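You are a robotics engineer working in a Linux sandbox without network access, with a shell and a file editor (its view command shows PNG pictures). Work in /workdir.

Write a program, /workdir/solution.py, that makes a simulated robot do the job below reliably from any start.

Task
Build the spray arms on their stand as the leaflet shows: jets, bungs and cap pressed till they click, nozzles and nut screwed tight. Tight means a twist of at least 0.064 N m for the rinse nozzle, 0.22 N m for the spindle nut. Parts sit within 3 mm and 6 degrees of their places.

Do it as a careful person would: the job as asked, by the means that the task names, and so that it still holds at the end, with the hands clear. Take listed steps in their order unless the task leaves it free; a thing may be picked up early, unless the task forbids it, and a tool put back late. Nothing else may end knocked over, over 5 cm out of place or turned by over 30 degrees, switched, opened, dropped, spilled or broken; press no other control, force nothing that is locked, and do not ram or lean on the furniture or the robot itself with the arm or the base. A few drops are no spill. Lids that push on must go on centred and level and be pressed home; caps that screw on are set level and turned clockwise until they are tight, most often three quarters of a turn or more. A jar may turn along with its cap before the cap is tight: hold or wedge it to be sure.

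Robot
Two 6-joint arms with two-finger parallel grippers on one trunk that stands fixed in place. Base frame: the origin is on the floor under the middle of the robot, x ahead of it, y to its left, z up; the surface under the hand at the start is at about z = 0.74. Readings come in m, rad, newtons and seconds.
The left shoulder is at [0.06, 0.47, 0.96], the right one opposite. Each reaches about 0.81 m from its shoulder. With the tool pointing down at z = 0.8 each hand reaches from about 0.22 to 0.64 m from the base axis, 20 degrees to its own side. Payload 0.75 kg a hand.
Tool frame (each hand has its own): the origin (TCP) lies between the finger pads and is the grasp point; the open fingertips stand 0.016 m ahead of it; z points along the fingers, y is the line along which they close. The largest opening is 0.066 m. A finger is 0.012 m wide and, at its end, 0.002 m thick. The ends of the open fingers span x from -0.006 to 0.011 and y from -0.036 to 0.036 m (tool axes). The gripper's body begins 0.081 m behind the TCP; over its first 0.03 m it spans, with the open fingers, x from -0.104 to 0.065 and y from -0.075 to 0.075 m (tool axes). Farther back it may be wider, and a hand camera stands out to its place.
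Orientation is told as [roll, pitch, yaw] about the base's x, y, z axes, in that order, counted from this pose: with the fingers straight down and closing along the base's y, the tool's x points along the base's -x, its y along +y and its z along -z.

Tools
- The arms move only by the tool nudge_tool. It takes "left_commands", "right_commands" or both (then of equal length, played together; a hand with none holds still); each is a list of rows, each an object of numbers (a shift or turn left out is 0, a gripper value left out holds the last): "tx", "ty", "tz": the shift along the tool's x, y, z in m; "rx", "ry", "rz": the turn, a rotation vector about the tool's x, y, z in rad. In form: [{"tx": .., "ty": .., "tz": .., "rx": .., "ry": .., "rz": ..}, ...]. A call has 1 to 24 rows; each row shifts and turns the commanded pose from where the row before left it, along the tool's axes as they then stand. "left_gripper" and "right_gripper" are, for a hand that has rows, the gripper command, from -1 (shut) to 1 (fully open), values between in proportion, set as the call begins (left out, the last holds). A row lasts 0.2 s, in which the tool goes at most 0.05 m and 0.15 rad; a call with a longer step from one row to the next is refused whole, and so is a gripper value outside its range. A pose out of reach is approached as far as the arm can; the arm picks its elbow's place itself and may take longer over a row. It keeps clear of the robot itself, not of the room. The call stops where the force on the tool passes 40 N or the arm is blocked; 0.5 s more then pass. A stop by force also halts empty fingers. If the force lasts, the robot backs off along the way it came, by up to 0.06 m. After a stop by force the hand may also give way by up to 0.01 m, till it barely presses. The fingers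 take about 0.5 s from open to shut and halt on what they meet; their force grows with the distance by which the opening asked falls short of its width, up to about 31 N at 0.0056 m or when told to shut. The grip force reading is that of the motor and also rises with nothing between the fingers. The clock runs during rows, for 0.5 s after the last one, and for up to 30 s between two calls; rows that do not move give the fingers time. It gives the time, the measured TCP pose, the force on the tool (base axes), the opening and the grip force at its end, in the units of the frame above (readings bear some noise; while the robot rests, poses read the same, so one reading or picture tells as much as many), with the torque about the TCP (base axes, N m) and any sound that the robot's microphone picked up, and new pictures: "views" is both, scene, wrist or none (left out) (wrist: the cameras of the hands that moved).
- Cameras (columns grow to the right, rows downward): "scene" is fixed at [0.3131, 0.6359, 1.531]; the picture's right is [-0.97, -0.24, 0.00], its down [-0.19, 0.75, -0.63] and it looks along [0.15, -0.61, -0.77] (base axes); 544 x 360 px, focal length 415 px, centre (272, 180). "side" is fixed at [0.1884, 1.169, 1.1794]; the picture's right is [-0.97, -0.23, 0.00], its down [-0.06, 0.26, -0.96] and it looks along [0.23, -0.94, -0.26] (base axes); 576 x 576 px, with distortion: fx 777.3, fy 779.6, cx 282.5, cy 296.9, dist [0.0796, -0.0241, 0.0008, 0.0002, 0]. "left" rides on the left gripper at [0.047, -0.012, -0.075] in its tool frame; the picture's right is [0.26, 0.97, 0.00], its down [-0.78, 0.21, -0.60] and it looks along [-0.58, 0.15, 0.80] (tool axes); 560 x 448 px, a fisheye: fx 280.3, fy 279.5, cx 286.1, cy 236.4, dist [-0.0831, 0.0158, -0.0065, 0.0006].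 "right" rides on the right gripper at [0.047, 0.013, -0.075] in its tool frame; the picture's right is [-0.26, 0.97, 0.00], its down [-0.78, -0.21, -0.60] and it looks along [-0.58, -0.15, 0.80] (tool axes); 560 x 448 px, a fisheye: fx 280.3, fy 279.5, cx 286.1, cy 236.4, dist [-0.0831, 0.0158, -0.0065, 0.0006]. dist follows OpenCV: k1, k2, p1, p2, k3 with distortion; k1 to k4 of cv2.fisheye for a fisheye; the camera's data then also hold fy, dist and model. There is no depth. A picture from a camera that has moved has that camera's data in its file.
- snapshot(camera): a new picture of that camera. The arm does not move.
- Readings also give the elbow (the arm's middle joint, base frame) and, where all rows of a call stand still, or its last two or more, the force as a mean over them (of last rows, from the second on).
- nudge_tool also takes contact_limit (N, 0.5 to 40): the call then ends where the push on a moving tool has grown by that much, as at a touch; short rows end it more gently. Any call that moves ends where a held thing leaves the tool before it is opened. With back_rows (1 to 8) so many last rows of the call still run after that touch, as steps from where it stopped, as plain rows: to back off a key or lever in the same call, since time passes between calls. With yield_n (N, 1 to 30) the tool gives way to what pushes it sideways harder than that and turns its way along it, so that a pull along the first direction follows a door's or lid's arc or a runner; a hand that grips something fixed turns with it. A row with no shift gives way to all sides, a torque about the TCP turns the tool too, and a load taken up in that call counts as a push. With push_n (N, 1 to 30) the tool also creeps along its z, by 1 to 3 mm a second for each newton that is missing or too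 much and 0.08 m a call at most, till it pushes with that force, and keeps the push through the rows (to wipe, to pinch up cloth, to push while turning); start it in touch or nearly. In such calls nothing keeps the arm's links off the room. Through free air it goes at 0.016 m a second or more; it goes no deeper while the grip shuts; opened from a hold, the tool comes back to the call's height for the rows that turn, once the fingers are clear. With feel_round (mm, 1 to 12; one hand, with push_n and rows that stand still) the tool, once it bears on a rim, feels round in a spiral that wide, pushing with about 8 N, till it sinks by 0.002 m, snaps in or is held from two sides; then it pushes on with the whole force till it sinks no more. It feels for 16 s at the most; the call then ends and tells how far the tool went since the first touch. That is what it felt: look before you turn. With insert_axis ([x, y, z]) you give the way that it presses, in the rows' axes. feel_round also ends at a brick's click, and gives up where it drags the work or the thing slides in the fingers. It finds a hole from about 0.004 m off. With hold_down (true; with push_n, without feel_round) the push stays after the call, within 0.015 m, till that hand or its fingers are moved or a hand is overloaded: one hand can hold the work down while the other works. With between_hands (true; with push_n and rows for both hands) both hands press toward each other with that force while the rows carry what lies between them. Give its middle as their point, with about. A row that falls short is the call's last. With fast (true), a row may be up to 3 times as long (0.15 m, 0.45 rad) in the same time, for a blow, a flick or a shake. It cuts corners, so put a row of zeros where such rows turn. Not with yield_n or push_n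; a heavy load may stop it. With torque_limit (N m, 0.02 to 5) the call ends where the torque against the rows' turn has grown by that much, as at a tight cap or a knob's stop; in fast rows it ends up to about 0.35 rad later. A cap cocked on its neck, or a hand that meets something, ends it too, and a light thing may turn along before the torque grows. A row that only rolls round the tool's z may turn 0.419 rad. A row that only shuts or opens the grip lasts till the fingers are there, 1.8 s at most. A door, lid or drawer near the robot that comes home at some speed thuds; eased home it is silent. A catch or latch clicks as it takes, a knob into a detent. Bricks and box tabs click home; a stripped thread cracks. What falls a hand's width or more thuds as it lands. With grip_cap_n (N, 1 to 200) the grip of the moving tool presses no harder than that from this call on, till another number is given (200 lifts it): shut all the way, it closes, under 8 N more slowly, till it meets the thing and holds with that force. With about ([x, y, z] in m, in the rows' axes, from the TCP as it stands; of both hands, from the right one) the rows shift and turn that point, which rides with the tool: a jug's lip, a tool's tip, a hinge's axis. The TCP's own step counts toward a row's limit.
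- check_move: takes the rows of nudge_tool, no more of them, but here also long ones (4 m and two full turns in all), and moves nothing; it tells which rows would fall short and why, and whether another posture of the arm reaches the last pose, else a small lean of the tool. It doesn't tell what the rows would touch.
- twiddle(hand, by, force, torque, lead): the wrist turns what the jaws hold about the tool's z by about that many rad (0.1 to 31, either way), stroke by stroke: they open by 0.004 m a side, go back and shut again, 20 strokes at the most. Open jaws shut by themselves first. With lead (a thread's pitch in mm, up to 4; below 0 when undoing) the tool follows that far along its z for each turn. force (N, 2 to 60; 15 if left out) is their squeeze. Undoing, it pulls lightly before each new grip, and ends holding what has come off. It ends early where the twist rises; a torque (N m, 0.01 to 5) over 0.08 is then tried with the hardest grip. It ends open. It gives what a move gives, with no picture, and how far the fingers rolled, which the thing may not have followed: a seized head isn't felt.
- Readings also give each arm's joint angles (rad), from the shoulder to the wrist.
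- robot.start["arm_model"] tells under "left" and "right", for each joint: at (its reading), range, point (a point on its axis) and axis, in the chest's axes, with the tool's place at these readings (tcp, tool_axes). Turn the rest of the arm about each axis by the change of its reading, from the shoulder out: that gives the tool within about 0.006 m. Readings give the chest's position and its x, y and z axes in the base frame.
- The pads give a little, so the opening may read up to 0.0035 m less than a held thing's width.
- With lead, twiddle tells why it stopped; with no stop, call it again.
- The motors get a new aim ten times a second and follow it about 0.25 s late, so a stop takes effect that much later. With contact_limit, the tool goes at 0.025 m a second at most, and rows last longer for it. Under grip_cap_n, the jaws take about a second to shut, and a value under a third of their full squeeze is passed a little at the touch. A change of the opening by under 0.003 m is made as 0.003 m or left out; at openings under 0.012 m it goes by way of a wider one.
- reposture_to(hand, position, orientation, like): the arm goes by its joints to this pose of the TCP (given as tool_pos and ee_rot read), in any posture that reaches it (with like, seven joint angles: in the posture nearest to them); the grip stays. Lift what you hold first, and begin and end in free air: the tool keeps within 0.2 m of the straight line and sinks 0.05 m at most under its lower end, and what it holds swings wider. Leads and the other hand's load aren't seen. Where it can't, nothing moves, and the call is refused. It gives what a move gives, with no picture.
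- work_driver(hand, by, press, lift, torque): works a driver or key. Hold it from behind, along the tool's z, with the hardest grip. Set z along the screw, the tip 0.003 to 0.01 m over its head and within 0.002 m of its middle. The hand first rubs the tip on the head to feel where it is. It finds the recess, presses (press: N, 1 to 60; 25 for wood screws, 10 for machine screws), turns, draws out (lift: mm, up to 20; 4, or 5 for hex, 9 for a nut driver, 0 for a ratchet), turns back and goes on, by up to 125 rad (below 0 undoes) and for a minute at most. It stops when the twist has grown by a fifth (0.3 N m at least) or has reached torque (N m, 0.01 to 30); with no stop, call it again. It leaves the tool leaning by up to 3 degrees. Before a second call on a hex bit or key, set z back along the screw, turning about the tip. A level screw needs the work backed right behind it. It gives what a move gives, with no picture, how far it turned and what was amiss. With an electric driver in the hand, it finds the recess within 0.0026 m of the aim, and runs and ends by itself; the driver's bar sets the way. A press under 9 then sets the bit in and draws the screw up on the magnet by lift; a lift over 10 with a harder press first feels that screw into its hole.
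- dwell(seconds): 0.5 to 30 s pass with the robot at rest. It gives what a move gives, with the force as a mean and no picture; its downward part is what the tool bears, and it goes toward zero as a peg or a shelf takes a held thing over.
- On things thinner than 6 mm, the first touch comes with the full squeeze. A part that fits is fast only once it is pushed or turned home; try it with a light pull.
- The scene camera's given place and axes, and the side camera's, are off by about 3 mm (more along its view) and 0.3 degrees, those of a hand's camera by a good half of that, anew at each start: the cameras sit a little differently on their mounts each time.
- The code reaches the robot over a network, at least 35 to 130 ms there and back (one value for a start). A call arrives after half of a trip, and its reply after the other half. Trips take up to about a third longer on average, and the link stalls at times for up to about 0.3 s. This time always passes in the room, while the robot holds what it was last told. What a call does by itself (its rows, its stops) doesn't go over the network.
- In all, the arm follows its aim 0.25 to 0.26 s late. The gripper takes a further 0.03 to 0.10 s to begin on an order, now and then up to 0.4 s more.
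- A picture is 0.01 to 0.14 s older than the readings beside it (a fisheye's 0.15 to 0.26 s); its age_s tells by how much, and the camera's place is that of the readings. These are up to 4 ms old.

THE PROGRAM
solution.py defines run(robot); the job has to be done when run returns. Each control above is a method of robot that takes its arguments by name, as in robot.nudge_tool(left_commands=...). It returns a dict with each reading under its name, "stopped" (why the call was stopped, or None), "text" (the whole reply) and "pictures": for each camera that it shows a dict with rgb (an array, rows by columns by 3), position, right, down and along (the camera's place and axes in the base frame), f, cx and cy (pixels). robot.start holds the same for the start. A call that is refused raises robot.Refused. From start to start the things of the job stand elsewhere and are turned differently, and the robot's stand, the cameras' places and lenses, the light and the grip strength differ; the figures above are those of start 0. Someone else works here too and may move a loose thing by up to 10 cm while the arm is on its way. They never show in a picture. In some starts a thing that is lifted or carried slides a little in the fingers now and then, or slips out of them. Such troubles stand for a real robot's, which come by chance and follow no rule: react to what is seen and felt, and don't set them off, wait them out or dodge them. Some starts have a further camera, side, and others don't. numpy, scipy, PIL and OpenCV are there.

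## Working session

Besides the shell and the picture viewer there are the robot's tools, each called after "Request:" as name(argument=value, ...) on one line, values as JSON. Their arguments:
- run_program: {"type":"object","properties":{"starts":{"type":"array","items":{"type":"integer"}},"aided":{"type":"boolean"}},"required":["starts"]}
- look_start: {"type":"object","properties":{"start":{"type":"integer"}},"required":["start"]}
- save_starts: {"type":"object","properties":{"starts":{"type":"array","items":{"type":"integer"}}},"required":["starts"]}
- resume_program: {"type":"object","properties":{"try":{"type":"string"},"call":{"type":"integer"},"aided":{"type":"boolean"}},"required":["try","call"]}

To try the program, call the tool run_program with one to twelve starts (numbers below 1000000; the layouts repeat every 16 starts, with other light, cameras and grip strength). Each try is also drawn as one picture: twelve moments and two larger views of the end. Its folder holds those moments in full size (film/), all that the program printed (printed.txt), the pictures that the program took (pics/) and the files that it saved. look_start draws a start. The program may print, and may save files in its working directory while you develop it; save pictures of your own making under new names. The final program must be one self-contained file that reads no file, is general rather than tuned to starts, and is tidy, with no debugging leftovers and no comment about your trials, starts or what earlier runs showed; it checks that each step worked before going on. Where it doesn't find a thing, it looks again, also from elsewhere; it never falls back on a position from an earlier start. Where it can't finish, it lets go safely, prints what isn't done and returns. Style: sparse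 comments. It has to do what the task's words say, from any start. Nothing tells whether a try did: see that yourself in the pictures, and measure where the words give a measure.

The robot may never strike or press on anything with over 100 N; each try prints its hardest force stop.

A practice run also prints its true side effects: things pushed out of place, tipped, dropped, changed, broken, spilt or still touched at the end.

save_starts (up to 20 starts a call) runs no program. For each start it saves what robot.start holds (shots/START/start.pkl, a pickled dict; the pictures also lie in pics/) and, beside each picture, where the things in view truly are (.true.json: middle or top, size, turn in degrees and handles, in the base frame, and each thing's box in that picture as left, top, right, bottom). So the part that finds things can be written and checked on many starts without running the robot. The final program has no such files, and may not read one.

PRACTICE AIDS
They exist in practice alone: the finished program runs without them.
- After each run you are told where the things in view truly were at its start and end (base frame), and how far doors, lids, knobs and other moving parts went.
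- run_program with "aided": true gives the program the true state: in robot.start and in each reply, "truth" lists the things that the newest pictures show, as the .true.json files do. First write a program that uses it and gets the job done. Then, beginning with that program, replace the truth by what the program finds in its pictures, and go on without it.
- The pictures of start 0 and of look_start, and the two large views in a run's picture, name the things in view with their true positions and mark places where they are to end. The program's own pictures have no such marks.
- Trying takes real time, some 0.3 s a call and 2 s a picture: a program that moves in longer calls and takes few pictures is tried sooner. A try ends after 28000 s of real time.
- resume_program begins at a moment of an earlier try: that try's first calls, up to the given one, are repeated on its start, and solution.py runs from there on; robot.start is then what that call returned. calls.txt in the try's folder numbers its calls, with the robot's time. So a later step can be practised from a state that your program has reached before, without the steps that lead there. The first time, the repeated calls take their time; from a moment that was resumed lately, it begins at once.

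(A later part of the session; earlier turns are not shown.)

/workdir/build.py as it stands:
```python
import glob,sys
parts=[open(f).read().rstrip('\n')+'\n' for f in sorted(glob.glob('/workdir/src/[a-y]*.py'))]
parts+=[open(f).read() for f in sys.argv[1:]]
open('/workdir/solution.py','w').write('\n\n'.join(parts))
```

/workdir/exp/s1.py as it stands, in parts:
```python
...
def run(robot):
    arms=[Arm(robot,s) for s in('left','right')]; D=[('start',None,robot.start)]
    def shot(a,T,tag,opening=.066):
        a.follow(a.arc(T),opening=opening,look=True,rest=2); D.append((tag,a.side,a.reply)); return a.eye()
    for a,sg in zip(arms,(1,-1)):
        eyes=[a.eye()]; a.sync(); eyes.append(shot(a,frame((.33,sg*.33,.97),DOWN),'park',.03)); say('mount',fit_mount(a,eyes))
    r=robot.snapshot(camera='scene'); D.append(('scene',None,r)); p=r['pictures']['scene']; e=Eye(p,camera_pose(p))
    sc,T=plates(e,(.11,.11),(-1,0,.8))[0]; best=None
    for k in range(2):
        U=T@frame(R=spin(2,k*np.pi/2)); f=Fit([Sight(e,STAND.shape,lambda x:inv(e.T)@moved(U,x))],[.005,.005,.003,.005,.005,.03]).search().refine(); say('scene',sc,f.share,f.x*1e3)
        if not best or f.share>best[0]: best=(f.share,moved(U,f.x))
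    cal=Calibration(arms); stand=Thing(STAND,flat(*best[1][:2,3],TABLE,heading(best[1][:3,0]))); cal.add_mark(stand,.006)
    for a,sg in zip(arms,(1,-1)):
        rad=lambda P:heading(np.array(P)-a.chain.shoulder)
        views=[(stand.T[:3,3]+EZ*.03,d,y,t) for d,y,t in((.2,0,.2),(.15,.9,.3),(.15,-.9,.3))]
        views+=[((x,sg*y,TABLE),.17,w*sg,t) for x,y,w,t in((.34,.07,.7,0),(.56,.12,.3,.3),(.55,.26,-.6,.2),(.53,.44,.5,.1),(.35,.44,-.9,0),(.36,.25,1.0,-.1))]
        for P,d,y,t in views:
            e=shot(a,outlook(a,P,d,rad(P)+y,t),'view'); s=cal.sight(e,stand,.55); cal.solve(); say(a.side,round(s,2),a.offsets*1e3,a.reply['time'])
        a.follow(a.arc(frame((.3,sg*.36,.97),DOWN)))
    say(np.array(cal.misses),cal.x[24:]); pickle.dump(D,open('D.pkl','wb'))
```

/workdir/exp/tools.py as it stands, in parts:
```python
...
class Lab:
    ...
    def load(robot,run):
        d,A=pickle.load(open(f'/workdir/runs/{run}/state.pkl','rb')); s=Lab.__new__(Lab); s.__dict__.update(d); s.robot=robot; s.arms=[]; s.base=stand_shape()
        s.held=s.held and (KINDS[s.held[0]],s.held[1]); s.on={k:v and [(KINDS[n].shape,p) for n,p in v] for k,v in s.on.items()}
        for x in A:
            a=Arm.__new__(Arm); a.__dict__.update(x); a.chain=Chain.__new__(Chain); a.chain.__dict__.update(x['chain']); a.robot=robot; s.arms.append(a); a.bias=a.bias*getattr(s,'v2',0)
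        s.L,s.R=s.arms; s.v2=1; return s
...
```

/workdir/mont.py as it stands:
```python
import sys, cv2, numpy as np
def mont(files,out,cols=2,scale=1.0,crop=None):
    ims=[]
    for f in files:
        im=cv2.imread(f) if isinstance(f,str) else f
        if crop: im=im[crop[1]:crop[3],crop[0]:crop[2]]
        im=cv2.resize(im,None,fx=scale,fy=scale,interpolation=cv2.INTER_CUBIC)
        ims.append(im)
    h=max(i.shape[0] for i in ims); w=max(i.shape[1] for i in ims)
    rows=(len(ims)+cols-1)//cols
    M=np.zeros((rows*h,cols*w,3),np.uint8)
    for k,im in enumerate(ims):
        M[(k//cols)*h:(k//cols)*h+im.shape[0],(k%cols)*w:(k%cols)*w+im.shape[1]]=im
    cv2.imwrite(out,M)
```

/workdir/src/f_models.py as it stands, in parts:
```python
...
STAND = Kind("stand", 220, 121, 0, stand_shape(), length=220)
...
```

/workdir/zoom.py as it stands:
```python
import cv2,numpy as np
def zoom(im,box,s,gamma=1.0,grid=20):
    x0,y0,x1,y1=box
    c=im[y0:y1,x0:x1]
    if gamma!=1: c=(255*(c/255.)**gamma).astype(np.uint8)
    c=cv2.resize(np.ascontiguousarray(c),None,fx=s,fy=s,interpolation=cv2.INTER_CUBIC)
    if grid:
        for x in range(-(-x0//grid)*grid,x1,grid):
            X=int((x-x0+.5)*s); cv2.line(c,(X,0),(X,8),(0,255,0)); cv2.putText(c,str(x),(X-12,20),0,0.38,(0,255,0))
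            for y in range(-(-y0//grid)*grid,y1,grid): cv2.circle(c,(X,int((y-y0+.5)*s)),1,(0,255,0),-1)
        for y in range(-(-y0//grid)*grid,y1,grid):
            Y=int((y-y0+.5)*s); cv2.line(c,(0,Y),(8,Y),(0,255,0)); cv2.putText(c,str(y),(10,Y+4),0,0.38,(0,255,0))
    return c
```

```bash
cd /workdir; for s in 16 27 17; do cat runs/024_start$s/log.txt | cut -c1-200; done; cat runs/024_start27/calls.txt
```

```text
mount 0.9463367609254497
mount 0.9495501285347042
scene 0.8198999762535095 0.6250204683150483 [ 0.89  0.67  0.68 -3.16 -2.7  -7.  ]
scene 0.8198999762535095 0.9271229404309252 [ 0.65  0.46  0.21 -3.31 -1.66 -7.3 ]
left 0.93 [-20.17   5.56  -0.82  62.94  21.77  -8.72] 11.5
left 0.1 [-20.17   5.56  -0.82  62.94  21.77  -8.72] 14.8
left 0.12 [-20.17   5.56  -0.82  62.94  21.77  -8.72] 21.2
left 0.15 [-20.17   5.56  -0.82  62.94  21.77  -8.72] 26.2
left 0.06 [-20.17   5.56  -0.82  62.94  21.77  -8.72] 29.0
left 0.0 [-20.17   5.56  -0.82  62.94  21.77  -8.72] 31.8
left 0.0 [-20.17   5.56  -0.82  62.94  21.77  -8.72] 36.0
left 0.2 [-20.17   5.56  -0.82  62.94  21.77  -8.72] 40.4
left 0.17 [-20.17   5.56  -0.82  62.94  21.77  -8.72] 45.4
right 0.87 [-129.86   22.81  -32.42   -1.41   16.23 -125.82] 49.9
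right 0.87 [-123.7    14.74  -20.68  -16.28   20.97  -70.17] 53.7
right 0.9 [-121.9    11.22  -15.25  -16.98   18.62  -61.78] 60.6
right 0.91 [-121.4     8.67  -10.8   -17.46   18.15  -51.12] 63.0
right 0.92 [-121.64   10.54  -14.15  -17.02   19.12  -45.77] 65.8
right 0.93 [-121.54    9.9   -12.77  -17.35   17.93  -45.35] 68.7
right 0.0 [-121.54    9.9   -12.77  -17.35   17.93  -45.35] 73.1
right 0.92 [-120.95    7.     -8.55  -18.91   16.01  -43.25] 77.6
right 0.9 [-120.74    6.04   -6.7   -19.12   15.57  -42.33] 83.2
[0.53 1.6  2.06 1.91 1.4  1.88 0.83 2.3  1.5 ] [ 0.44 -0.05  1.42]
mount 0.9283419023136245
mount 0.940874035989717
scene 0.5376959443092346 0.3436922560053755 [ -1.46  11.49  -1.52  -0.75  -0.43 -27.28]
scene 0.5376959443092346 0.38825819007460266 [-15.24  -8.53  -4.02  -0.14   0.49  26.27]
left 0.19 [0. 0. 0. 0. 0. 0.] 12.3
mount 0.9395886889460152
mount 0.9431233933161952
scene 0.8447681665420532 0.9656035021888678 [ 0.23  0.47 -1.27 -1.24  2.47 -0.52]
scene 0.8447681665420532 0.687548217867613 [-0.02  0.51 -0.77 -1.56  1.24  0.23]
left 0.78 [ 10.05  -0.2    2.47 -24.71  -8.94 -11.02] 11.6
left 0.84 [ 12.36   1.26  -1.37 -26.85  -3.04  -1.16] 14.8
left 0.82 [ 12.47   2.5   -4.22 -29.2    1.08  -4.22] 18.7
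left 0.85 [ 11.26  -3.07   5.23 -29.28  -2.57  -9.72] 22.0
left 0.78 [ 11.36  -3.08   5.2  -29.61  -2.95  -9.83] 24.5
left 0.81 [ 11.69  -3.13   5.4  -29.8   -3.45  -9.84] 27.5
left 0.0 [ 11.69  -3.13   5.4  -29.8   -3.45  -9.84] 31.9
left 0.77 [ 12.1   -4.85   7.8  -29.95  -4.25  -9.73] 36.4
left 0.76 [ 12.21  -4.25   6.7  -29.91  -4.    -9.37] 42.0
right 0.89 [-26.85  -0.44   4.3   50.64   9.72 -10.12] 47.2
right 0.86 [-25.77   0.63   1.71  49.53  14.57  -7.86] 49.9
right 0.88 [-24.23   1.78  -1.13  45.09  16.04  -3.99] 53.5
right 0.88 [-23.47  -5.24  11.18  44.4   13.28  -0.2 ] 56.1
right 0.91 [-23.51  -3.22   7.41  44.54  14.75   0.31] 58.7
right 0.88 [-23.19  -2.36   6.12  44.59  14.76   1.35] 61.8
right 0.0 [-23.19  -2.36   6.12  44.59  14.76   1.35] 66.2
right 0.91 [-22.58  -1.5    4.28  44.13  15.28   3.11] 70.8
right 0.87 [-22.65  -1.1    4.06  43.86  15.26   3.71] 76.5
[1.3  1.46 1.42 1.8  1.53 1.49 3.11 1.45 1.49 1.5  0.79 2.09 0.96 0.81 1.64 1.26] [0.57 0.02 1.2 ]
1 0.9 s reposture_to
2 3.5 s nudge_tool
3 4.8 s reposture_to
4 7.0 s nudge_tool
5 7.7 s snapshot
6 12.3 s nudge_tool
7 16.2 s nudge_tool
```

View /workdir/runs/024_start27/film.png

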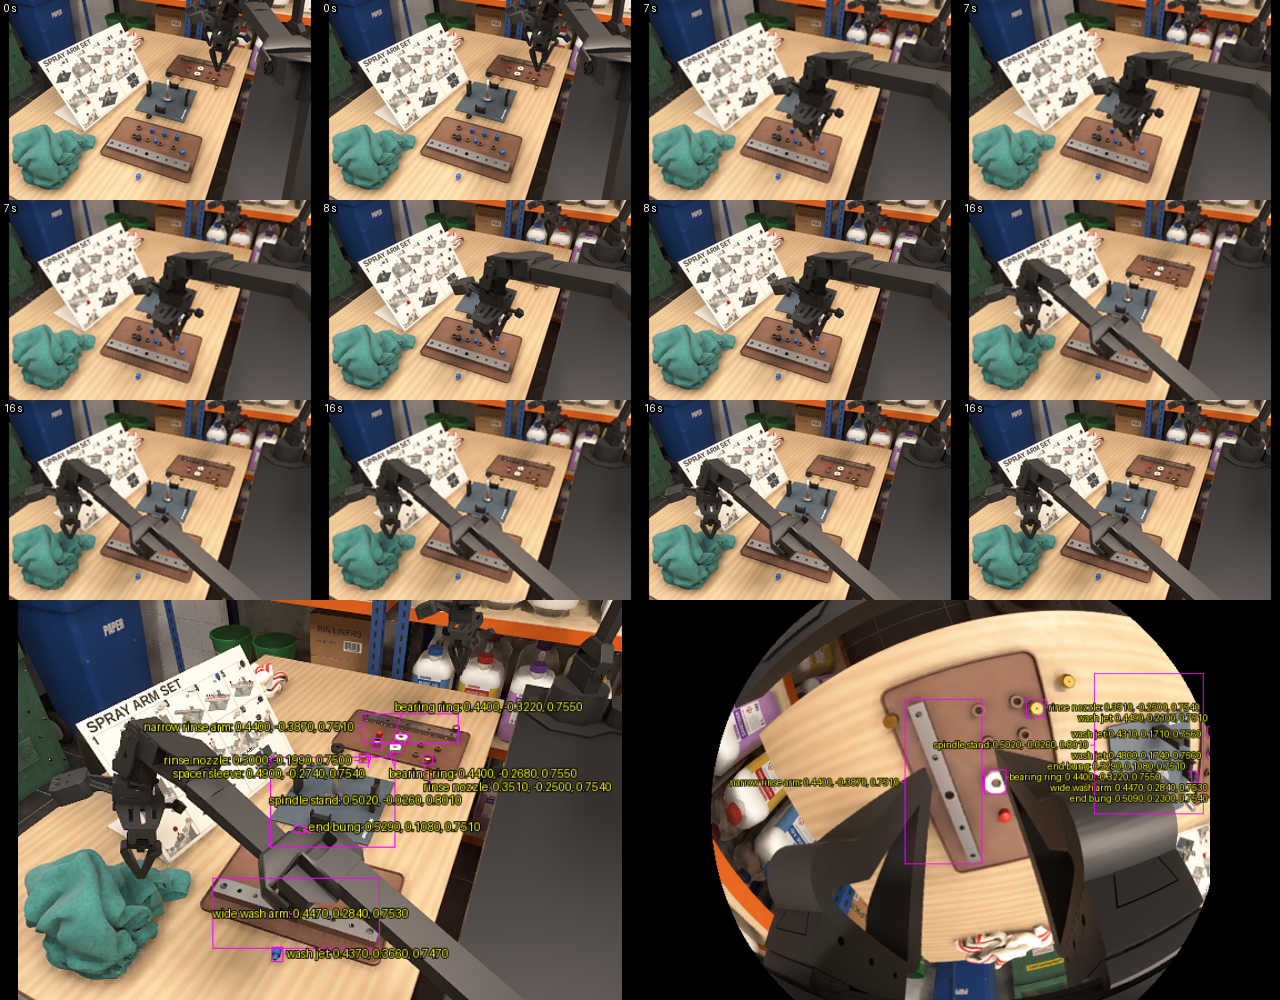

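```bash
cd /workdir && cat > t12.py <<'E'
from dev import *
D=pickle.load(open('runs/024_start16/D.pkl','rb'))
for tag,side,r in D[:8]:
    print(tag,side,r['time'],r['left_tool_pos'],r['left_contact_force'],[(t['centre'],t['yaw']) for t in r['truth'] if 'stand' in t['name']],r.get('heard'))
mont([r['pictures'][s][ 'rgb'][:,:,::-1].copy() for t,s,r in D[4:7]],'v/o.png',3,.8)
E
python3 t12.py
```

```text
start None 0.0 [0.3355, 0.1088, 1.0403] [0.3, -0.3, 0.0] [([0.46, -0.044, 0.801], -90.0)] None
park left 3.4 [0.3304, 0.3319, 0.9706] [3.6, -1.1, 0.8] [([0.46, -0.044, 0.801], -90.0)] None
park right 7.2 [0.3301, 0.3321, 0.9704] [1.8, -0.7, 0.4] [([0.46, -0.044, 0.801], -90.0)] NoneTraceback (most recent call last):
  File "/workdir/t12.py", line 4, in <module>
    print(tag,side,r['time'],r['left_tool_pos'],r['left_contact_force'],[(t['centre'],t['yaw']) for t in r['truth'] if 'stand' in t['name']],r.get('heard'))
                   ~^^^^^^^^
KeyError: 'time'
```

View /workdir/v/o.png

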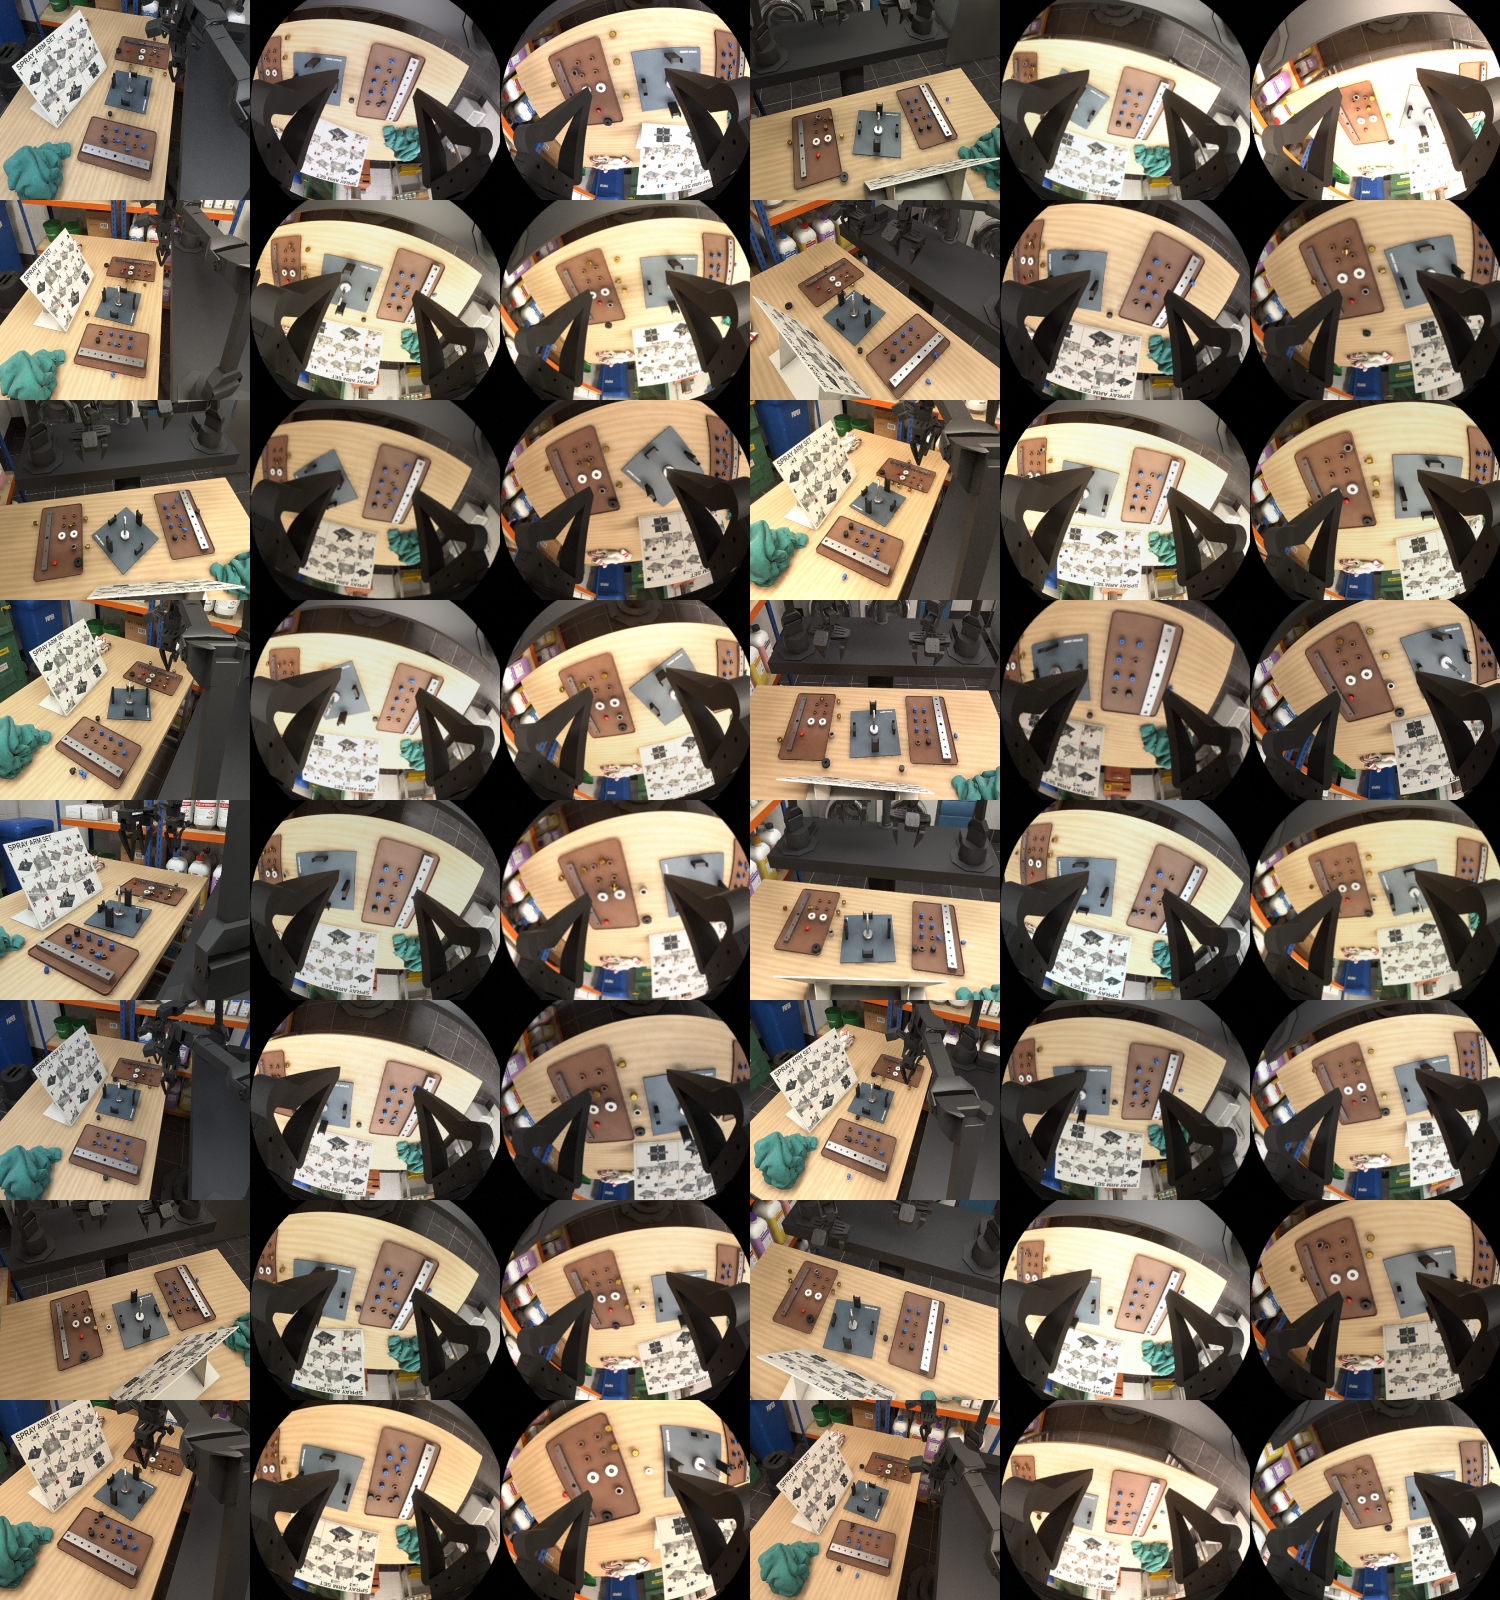

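```bash
cd /workdir && cat > t12.py <<'E'
from dev import *
D=pickle.load(open('runs/024_start16/D.pkl','rb'))
for tag,side,r in D[3:8]:
    print(tag,side,r.get('time'),r.get('left_tool_pos'),r.get('left_contact_force'),[(t['centre'],t['yaw']) for t in r['truth'] if 'stand' in t['name']],r.get('heard'))
E
python3 t12.py; for s in 18 19 20 21 22 23 24 25 26; do sed -n '3,4p' runs/024_start$s/log.txt | cut -c1-40 | tr '\n' ' '; grep -E '^(left|right)' runs/024_start$s/log.txt | awk '{printf "%s ",$2}'; echo; done
```

```text
scene None None None None [([0.46, -0.044, 0.801], -90.0)] None
view left 11.5 [0.4275, -0.0084, 0.963] [-2.0, 3.9, 0.0] [([0.46, -0.044, 0.801], -90.0)] None
view left 14.8 [0.4079, -0.0483, 0.9129] [-0.2, -0.8, 1.4] [([0.384, -0.011, 0.801], -91.0)] None
view left 21.2 [0.4691, -0.0015, 0.9138] [3.0, -3.8, 0.8] [([0.384, -0.011, 0.801], -91.0)] None
view left 26.2 [0.3409, 0.0631, 0.9127] [3.8, -3.8, -0.5] [([0.384, -0.011, 0.801], -91.0)] None
scene 0.6930044889450073 0.5646565623992 scene 0.6930044889450073 0.4448894585068 0.88 0.89 0.86 0.91 0.88 0.93 0.0 0.86 0.93 0.91 0.89 0.88 0.9 0.93 0.97 0.0 0.89 0.8 
scene 0.6188702583312988 0.8281603621079 scene 0.6188702583312988 0.5746867973016 0.84 0.8 0.77 0.8 0.86 0.0 0.0 0.81 0.83 0.88 0.88 0.87 0.92 0.9 0.98 0.0 0.86 0.94 
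scene 0.847175121307373 0.93831116808203 scene 0.847175121307373 0.62192996355569 0.88 0.87 0.81 0.89 0.88 0.0 0.0 0.83 1.0 0.84 0.86 0.87 0.87 0.86 0.95 0.0 0.87 0.87 
scene 0.8101426362991333 0.5358584290592 scene 0.8101426362991333 0.9122113255298 0.85 0.83 0.85 0.89 0.86 0.92 0.0 0.82 0.91 0.84 0.83 0.87 0.88 0.8 0.95 0.0 0.82 0.85 
scene 0.8202198147773743 0.6381812318606 scene 0.8202198147773743 0.8822492790772 0.85 0.86 0.85 0.8 0.84 0.95 0.0 0.9 0.93 0.87 0.85 0.87 0.9 0.86 0.92 0.0 0.86 0.88 
scene 0.8157129287719727 0.6320960698689 scene 0.8157129287719727 0.9116553006819 0.85 0.83 0.82 0.78 0.8 0.99 0.0 0.82 0.81 0.81 0.78 0.8 0.86 0.8 0.87 0.0 0.79 0.82 
scene 0.5990530252456665 0.6042987474872 scene 0.5990530252456665 0.4854910714285 0.89 0.88 0.85 0.91 0.88 0.92 0.0 0.84 0.92 0.91 0.88 0.88 0.91 0.92 0.97 0.0 0.83 0.85 
scene 0.7717635631561279 0.9500965872504 scene 0.7717635631561279 0.6057723315059 0.89 0.84 0.87 0.87 0.85 0.95 0.0 0.81 0.81 0.89 0.87 0.86 0.91 0.9 0.95 0.0 0.86 0.94 
scene 0.8106299638748169 0.5864294710327 scene 0.8106299638748169 0.8599504797276 0.85 0.84 0.85 0.82 0.76 0.78 0.0 0.76 0.86 0.84 0.86 0.86 0.87 0.81 0.85 0.0 0.85 0.99 
```

```bash
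cd /workdir
sed -i "s/r=robot.snapshot(camera='scene'); D.append(('scene',None,r)); p=r/r=robot.start; p=r/" exp/s1.py && python3 build.py exp/s1.py
```

```text
(no output)
```

Request:
run_program(starts=[1,27,28,29,30,31], aided=true)

```text
start 1: the program ran to its end; ended at 78 s after 24 calls; force stops 0; side effects: none; picture: runs/025_start1/film.png
truly, at the start (base frame, m): spindle stand middle [0.57, 0.019, 0.801], turned -111.0 degrees; wide wash arm middle [0.54, 0.332, 0.753], turned 0.0 degrees; narrow rinse arm middle [0.54, -0.337, 0.751], turned 0.0 degrees; bearing ring middle [0.54, -0.218, 0.755], turned 90.0 degrees; bearing ring middle [0.54, -0.272, 0.755], turned 90.0 degrees; spacer sleeve middle [0.422, -0.248, 0.754], turned -5.0 degrees; wash jet middle [0.465, 0.265, 0.756], turned 90.0 degrees; wash jet middle [0.465, 0.22, 0.756], turned 90.0 degrees; wash jet middle [0.504, 0.432, 0.747], turned -124.0 degrees; wash jet middle [0.515, 0.22, 0.756], turned 90.0 degrees; wash jet middle [0.565, 0.293, 0.751], turned -54.0 degrees; wash jet middle [0.565, 0.22, 0.756], turned 90.0 degrees; end bung middle [0.62, 0.265, 0.756], turned 90.0 degrees; end bung middle [0.62, 0.22, 0.756], turned 90.0 degrees; rinse nozzle middle [0.442, -0.193, 0.754], turned -158.0 degrees; rinse nozzle middle [0.507, -0.391, 0.75], turned 79.0 degrees
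truly, at the end (base frame, m): spindle stand middle [0.57, 0.019, 0.801], turned -111.0 degrees; wide wash arm middle [0.54, 0.332, 0.753], turned 0.0 degrees; narrow rinse arm middle [0.54, -0.337, 0.751], turned 0.0 degrees; bearing ring middle [0.54, -0.218, 0.755], turned 90.0 degrees; bearing ring middle [0.54, -0.272, 0.755], turned 90.0 degrees; spacer sleeve middle [0.422, -0.248, 0.754], turned -5.0 degrees; wash jet middle [0.465, 0.265, 0.756], turned 90.0 degrees; wash jet middle [0.465, 0.22, 0.756], turned 90.0 degrees; wash jet middle [0.504, 0.432, 0.747], turned -124.0 degrees; wash jet middle [0.515, 0.22, 0.756], turned 90.0 degrees; wash jet middle [0.565, 0.293, 0.751], turned -54.0 degrees; wash jet middle [0.565, 0.22, 0.756], turned 90.0 degrees; end bung middle [0.62, 0.265, 0.756], turned 90.0 degrees; end bung middle [0.62, 0.22, 0.756], turned 90.0 degrees; rinse nozzle middle [0.442, -0.193, 0.754], turned -158.0 degrees; rinse nozzle middle [0.507, -0.391, 0.75], turned 79.0 degrees

start 27: the program ran to its end; ended at 88 s after 25 calls; force stops 0; side effects: none; picture: runs/025_start27/film.png
truly, at the start (base frame, m): spindle stand middle [0.502, -0.026, 0.801], turned -87.0 degrees; wide wash arm middle [0.447, 0.284, 0.753], turned 4.0 degrees; narrow rinse arm middle [0.44, -0.387, 0.751], turned 0.0 degrees; bearing ring middle [0.44, -0.268, 0.755], turned 90.0 degrees; bearing ring middle [0.44, -0.322, 0.755], turned 90.0 degrees; spacer sleeve middle [0.49, -0.274, 0.754], turned 140.0 degrees; wash jet middle [0.34, 0.218, 0.751], turned -70.0 degrees; wash jet middle [0.381, 0.167, 0.756], turned 94.0 degrees; wash jet middle [0.449, 0.21, 0.751], turned -28.0 degrees; wash jet middle [0.431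, 0.171, 0.756], turned 94.0 degrees; wash jet middle [0.437, 0.366, 0.747], turned 15.0 degrees; wash jet middle [0.48, 0.174, 0.756], turned 94.0 degrees; end bung middle [0.509, 0.23, 0.754], turned 4.0 degrees; end bung middle [0.529, 0.108, 0.751], turned 172.0 degrees; rinse nozzle middle [0.5, -0.199, 0.75], turned -44.0 degrees; rinse nozzle middle [0.351, -0.25, 0.754], turned -87.0 degrees
truly, at the end (base frame, m): spindle stand middle [0.502, -0.026, 0.801], turned -87.0 degrees; wide wash arm middle [0.447, 0.284, 0.753], turned 4.0 degrees; narrow rinse arm middle [0.44, -0.387, 0.751], turned 0.0 degrees; bearing ring middle [0.44, -0.268, 0.755], turned 90.0 degrees; bearing ring middle [0.44, -0.322, 0.755], turned 90.0 degrees; spacer sleeve middle [0.49, -0.274, 0.754], turned 140.0 degrees; wash jet middle [0.34, 0.218, 0.751], turned -70.0 degrees; wash jet middle [0.381, 0.167, 0.756], turned 94.0 degrees; wash jet middle [0.449, 0.21, 0.751], turned -28.0 degrees; wash jet middle [0.431, 0.171, 0.756], turned 94.0 degrees; wash jet middle [0.437, 0.366, 0.747], turned 15.0 degrees; wash jet middle [0.48, 0.174, 0.756], turned 94.0 degrees; end bung middle [0.509, 0.23, 0.754], turned 4.0 degrees; end bung middle [0.529, 0.108, 0.751], turned 172.0 degrees; rinse nozzle middle [0.5, -0.199, 0.75], turned -44.0 degrees; rinse nozzle middle [0.351, -0.25, 0.754], turned -87.0 degrees

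start 28: the program ran to its end; ended at 86 s after 25 calls; force stops 0; side effects: none; picture: runs/025_start28/film.png
truly, at the start (base frame, m): spindle stand middle [0.543, -0.031, 0.801], turned -90.0 degrees; wide wash arm middle [0.49, 0.282, 0.753], turned 0.0 degrees; narrow rinse arm middle [0.485, -0.395, 0.751], turned 2.0 degrees; bearing ring middle [0.481, -0.276, 0.755], turned 92.0 degrees; bearing ring middle [0.483, -0.33, 0.755], turned 92.0 degrees; spacer sleeve middle [0.545, -0.185, 0.75], turned -85.0 degrees; wash jet middle [0.441, 0.342, 0.747], turned 41.0 degrees; wash jet middle [0.415, 0.17, 0.756], turned 90.0 degrees; wash jet middle [0.445, 0.206, 0.751], turned -97.0 degrees; wash jet middle [0.465, 0.17, 0.756], turned 90.0 degrees; wash jet middle [0.528, 0.244, 0.751], turned -5.0 degrees; wash jet middle [0.515, 0.17, 0.756], turned 90.0 degrees; end bung middle [0.581, 0.246, 0.755], turned 159.0 degrees; end bung middle [0.572, 0.116, 0.75], turned -18.0 degrees; rinse nozzle middle [0.475, -0.196, 0.75], turned -157.0 degrees; rinse nozzle middle [0.532, -0.245, 0.754], turned -121.0 degrees
truly, at the end (base frame, m): spindle stand middle [0.543, -0.031, 0.801], turned -90.0 degrees; wide wash arm middle [0.49, 0.282, 0.753], turned 0.0 degrees; narrow rinse arm middle [0.485, -0.395, 0.751], turned 2.0 degrees; bearing ring middle [0.481, -0.276, 0.755], turned 92.0 degrees; bearing ring middle [0.483, -0.33, 0.755], turned 92.0 degrees; spacer sleeve middle [0.545, -0.185, 0.75], turned -85.0 degrees; wash jet middle [0.441, 0.342, 0.747], turned 41.0 degrees; wash jet middle [0.415, 0.17, 0.756], turned 90.0 degrees; wash jet middle [0.445, 0.206, 0.751], turned -97.0 degrees; wash jet middle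 [0.465, 0.17, 0.756], turned 90.0 degrees; wash jet middle [0.528, 0.244, 0.751], turned -5.0 degrees; wash jet middle [0.515, 0.17, 0.756], turned 90.0 degrees; end bung middle [0.581, 0.246, 0.755], turned 159.0 degrees; end bung middle [0.572, 0.116, 0.75], turned -18.0 degrees; rinse nozzle middle [0.475, -0.196, 0.75], turned -157.0 degrees; rinse nozzle middle [0.532, -0.245, 0.754], turned -121.0 degrees

start 29: the program ran to its end; ended at 83 s after 25 calls; force stops 0; side effects: none; picture: runs/025_start29/film.png
truly, at the start (base frame, m): spindle stand middle [0.514, -0.059, 0.801], turned -83.0 degrees; wide wash arm middle [0.44, 0.282, 0.753], turned 0.0 degrees; narrow rinse arm middle [0.44, -0.387, 0.751], turned 0.0 degrees; bearing ring middle [0.44, -0.268, 0.755], turned 90.0 degrees; bearing ring middle [0.44, -0.322, 0.755], turned 90.0 degrees; spacer sleeve middle [0.326, -0.332, 0.754], turned -11.0 degrees; wash jet middle [0.365, 0.215, 0.756], turned 90.0 degrees; wash jet middle [0.365, 0.17, 0.756], turned 90.0 degrees; wash jet middle [0.471, 0.356, 0.747], turned 100.0 degrees; wash jet middle [0.415, 0.17, 0.756], turned 90.0 degrees; wash jet middle [0.359, 0.349, 0.75], turned 83.0 degrees; wash jet middle [0.465, 0.17, 0.756], turned 90.0 degrees; end bung middle [0.52, 0.215, 0.756], turned 90.0 degrees; end bung middle [0.519, 0.097, 0.75], turned 56.0 degrees; rinse nozzle middle [0.359, -0.473, 0.75], turned 169.0 degrees; rinse nozzle middle [0.395, -0.21, 0.75], turned -14.0 degrees
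truly, at the end (base frame, m): spindle stand middle [0.514, -0.059, 0.801], turned -83.0 degrees; wide wash arm middle [0.44, 0.282, 0.753], turned 0.0 degrees; narrow rinse arm middle [0.44, -0.387, 0.751], turned 0.0 degrees; bearing ring middle [0.44, -0.268, 0.755], turned 90.0 degrees; bearing ring middle [0.44, -0.322, 0.755], turned 90.0 degrees; spacer sleeve middle [0.326, -0.332, 0.754], turned -11.0 degrees; wash jet middle [0.365, 0.215, 0.756], turned 90.0 degrees; wash jet middle [0.365, 0.17, 0.756], turned 90.0 degrees; wash jet middle [0.471, 0.356, 0.747], turned 100.0 degrees; wash jet middle [0.415, 0.17, 0.756], turned 90.0 degrees; wash jet middle [0.359, 0.349, 0.75], turned 83.0 degrees; wash jet middle [0.465, 0.17, 0.756], turned 90.0 degrees; end bung middle [0.52, 0.215, 0.756], turned 90.0 degrees; end bung middle [0.519, 0.097, 0.75], turned 56.0 degrees; rinse nozzle middle [0.359, -0.473, 0.75], turned 169.0 degrees; rinse nozzle middle [0.395, -0.21, 0.75], turned -14.0 degrees

start 30: the program ran to its end; ended at 89 s after 26 calls; force stops 0; side effects: none; picture: runs/025_start30/film.png
truly, at the start (base frame, m): spindle stand middle [0.483, -0.019, 0.801], turned -10.0 degrees; wide wash arm middle [0.446, 0.288, 0.753], turned 0.0 degrees; narrow rinse arm middle [0.44, -0.387, 0.751], turned 0.0 degrees; bearing ring middle [0.44, -0.268, 0.755], turned 90.0 degrees; bearing ring middle [0.44, -0.322, 0.755], turned 90.0 degrees; spacer sleeve middle [0.5, -0.268, 0.754], turned 90.0 degrees; wash jet middle [0.371, 0.222, 0.756], turned 90.0 degrees; wash jet middle [0.37, 0.177, 0.756], turned 90.0 degrees; wash jet middle [0.403, 0.209, 0.751], turned 7.0 degrees; wash jet middle [0.42, 0.177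, 0.756], turned 90.0 degrees; wash jet middle [0.336, 0.21, 0.751], turned 5.0 degrees; wash jet middle [0.47, 0.176, 0.756], turned 90.0 degrees; end bung middle [0.509, 0.236, 0.754], turned -42.0 degrees; end bung middle [0.518, 0.148, 0.754], turned 109.0 degrees; rinse nozzle middle [0.474, -0.175, 0.75], turned -53.0 degrees; rinse nozzle middle [0.33, -0.237, 0.754], turned 153.0 degrees
truly, at the end (base frame, m): spindle stand middle [0.483, -0.019, 0.801], turned -10.0 degrees; wide wash arm middle [0.446, 0.288, 0.753], turned 0.0 degrees; narrow rinse arm middle [0.44, -0.387, 0.751], turned 0.0 degrees; bearing ring middle [0.44, -0.268, 0.755], turned 90.0 degrees; bearing ring middle [0.44, -0.322, 0.755], turned 90.0 degrees; spacer sleeve middle [0.5, -0.268, 0.754], turned 90.0 degrees; wash jet middle [0.371, 0.222, 0.756], turned 90.0 degrees; wash jet middle [0.37, 0.177, 0.756], turned 90.0 degrees; wash jet middle [0.403, 0.209, 0.751], turned 7.0 degrees; wash jet middle [0.42, 0.177, 0.756], turned 90.0 degrees; wash jet middle [0.336, 0.21, 0.751], turned 5.0 degrees; wash jet middle [0.47, 0.176, 0.756], turned 90.0 degrees; end bung middle [0.509, 0.236, 0.754], turned -42.0 degrees; end bung middle [0.518, 0.148, 0.754], turned 109.0 degrees; rinse nozzle middle [0.474, -0.175, 0.75], turned -53.0 degrees; rinse nozzle middle [0.33, -0.237, 0.754], turned 153.0 degrees

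start 31: the program ran to its end; ended at 76 s after 24 calls; force stops 0; side effects: none; picture: runs/025_start31/film.png
truly, at the start (base frame, m): spindle stand middle [0.611, -0.086, 0.801], turned -93.0 degrees; wide wash arm middle [0.541, 0.223, 0.753], turned 4.0 degrees; narrow rinse arm middle [0.54, -0.437, 0.751], turned 0.0 degrees; bearing ring middle [0.54, -0.318, 0.755], turned 90.0 degrees; bearing ring middle [0.54, -0.372, 0.755], turned 90.0 degrees; spacer sleeve middle [0.6, -0.318, 0.754], turned 90.0 degrees; wash jet middle [0.557, 0.187, 0.751], turned 14.0 degrees; wash jet middle [0.473, 0.107, 0.756], turned 94.0 degrees; wash jet middle [0.617, 0.179, 0.751], turned 115.0 degrees; wash jet middle [0.523, 0.11, 0.756], turned 94.0 degrees; wash jet middle [0.519, 0.304, 0.747], turned 167.0 degrees; wash jet middle [0.573, 0.113, 0.756], turned 94.0 degrees; end bung middle [0.612, 0.303, 0.751], turned -175.0 degrees; end bung middle [0.628, 0.098, 0.755], turned 59.0 degrees; rinse nozzle middle [0.422, -0.336, 0.754], turned -124.0 degrees; rinse nozzle middle [0.538, -0.251, 0.75], turned 33.0 degrees
truly, at the end (base frame, m): spindle stand middle [0.611, -0.086, 0.801], turned -93.0 degrees; wide wash arm middle [0.541, 0.223, 0.753], turned 4.0 degrees; narrow rinse arm middle [0.54, -0.437, 0.751], turned 0.0 degrees; bearing ring middle [0.54, -0.318, 0.755], turned 90.0 degrees; bearing ring middle [0.54, -0.372, 0.755], turned 90.0 degrees; spacer sleeve middle [0.6, -0.318, 0.754], turned 90.0 degrees; wash jet middle [0.557, 0.187, 0.751], turned 14.0 degrees; wash jet middle [0.473, 0.107, 0.756], turned 94.0 degrees; wash jet middle [0.617, 0.179, 0.751], turned 115.0 degrees; wash jet middle [0.523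, 0.11, 0.756], turned 94.0 degrees; wash jet middle [0.519, 0.304, 0.747], turned 167.0 degrees; wash jet middle [0.573, 0.113, 0.756], turned 94.0 degrees; end bung middle [0.612, 0.303, 0.751], turned -175.0 degrees; end bung middle [0.628, 0.098, 0.755], turned 59.0 degrees; rinse nozzle middle [0.422, -0.336, 0.754], turned -124.0 degrees; rinse nozzle middle [0.538, -0.251, 0.75], turned 33.0 degrees
```

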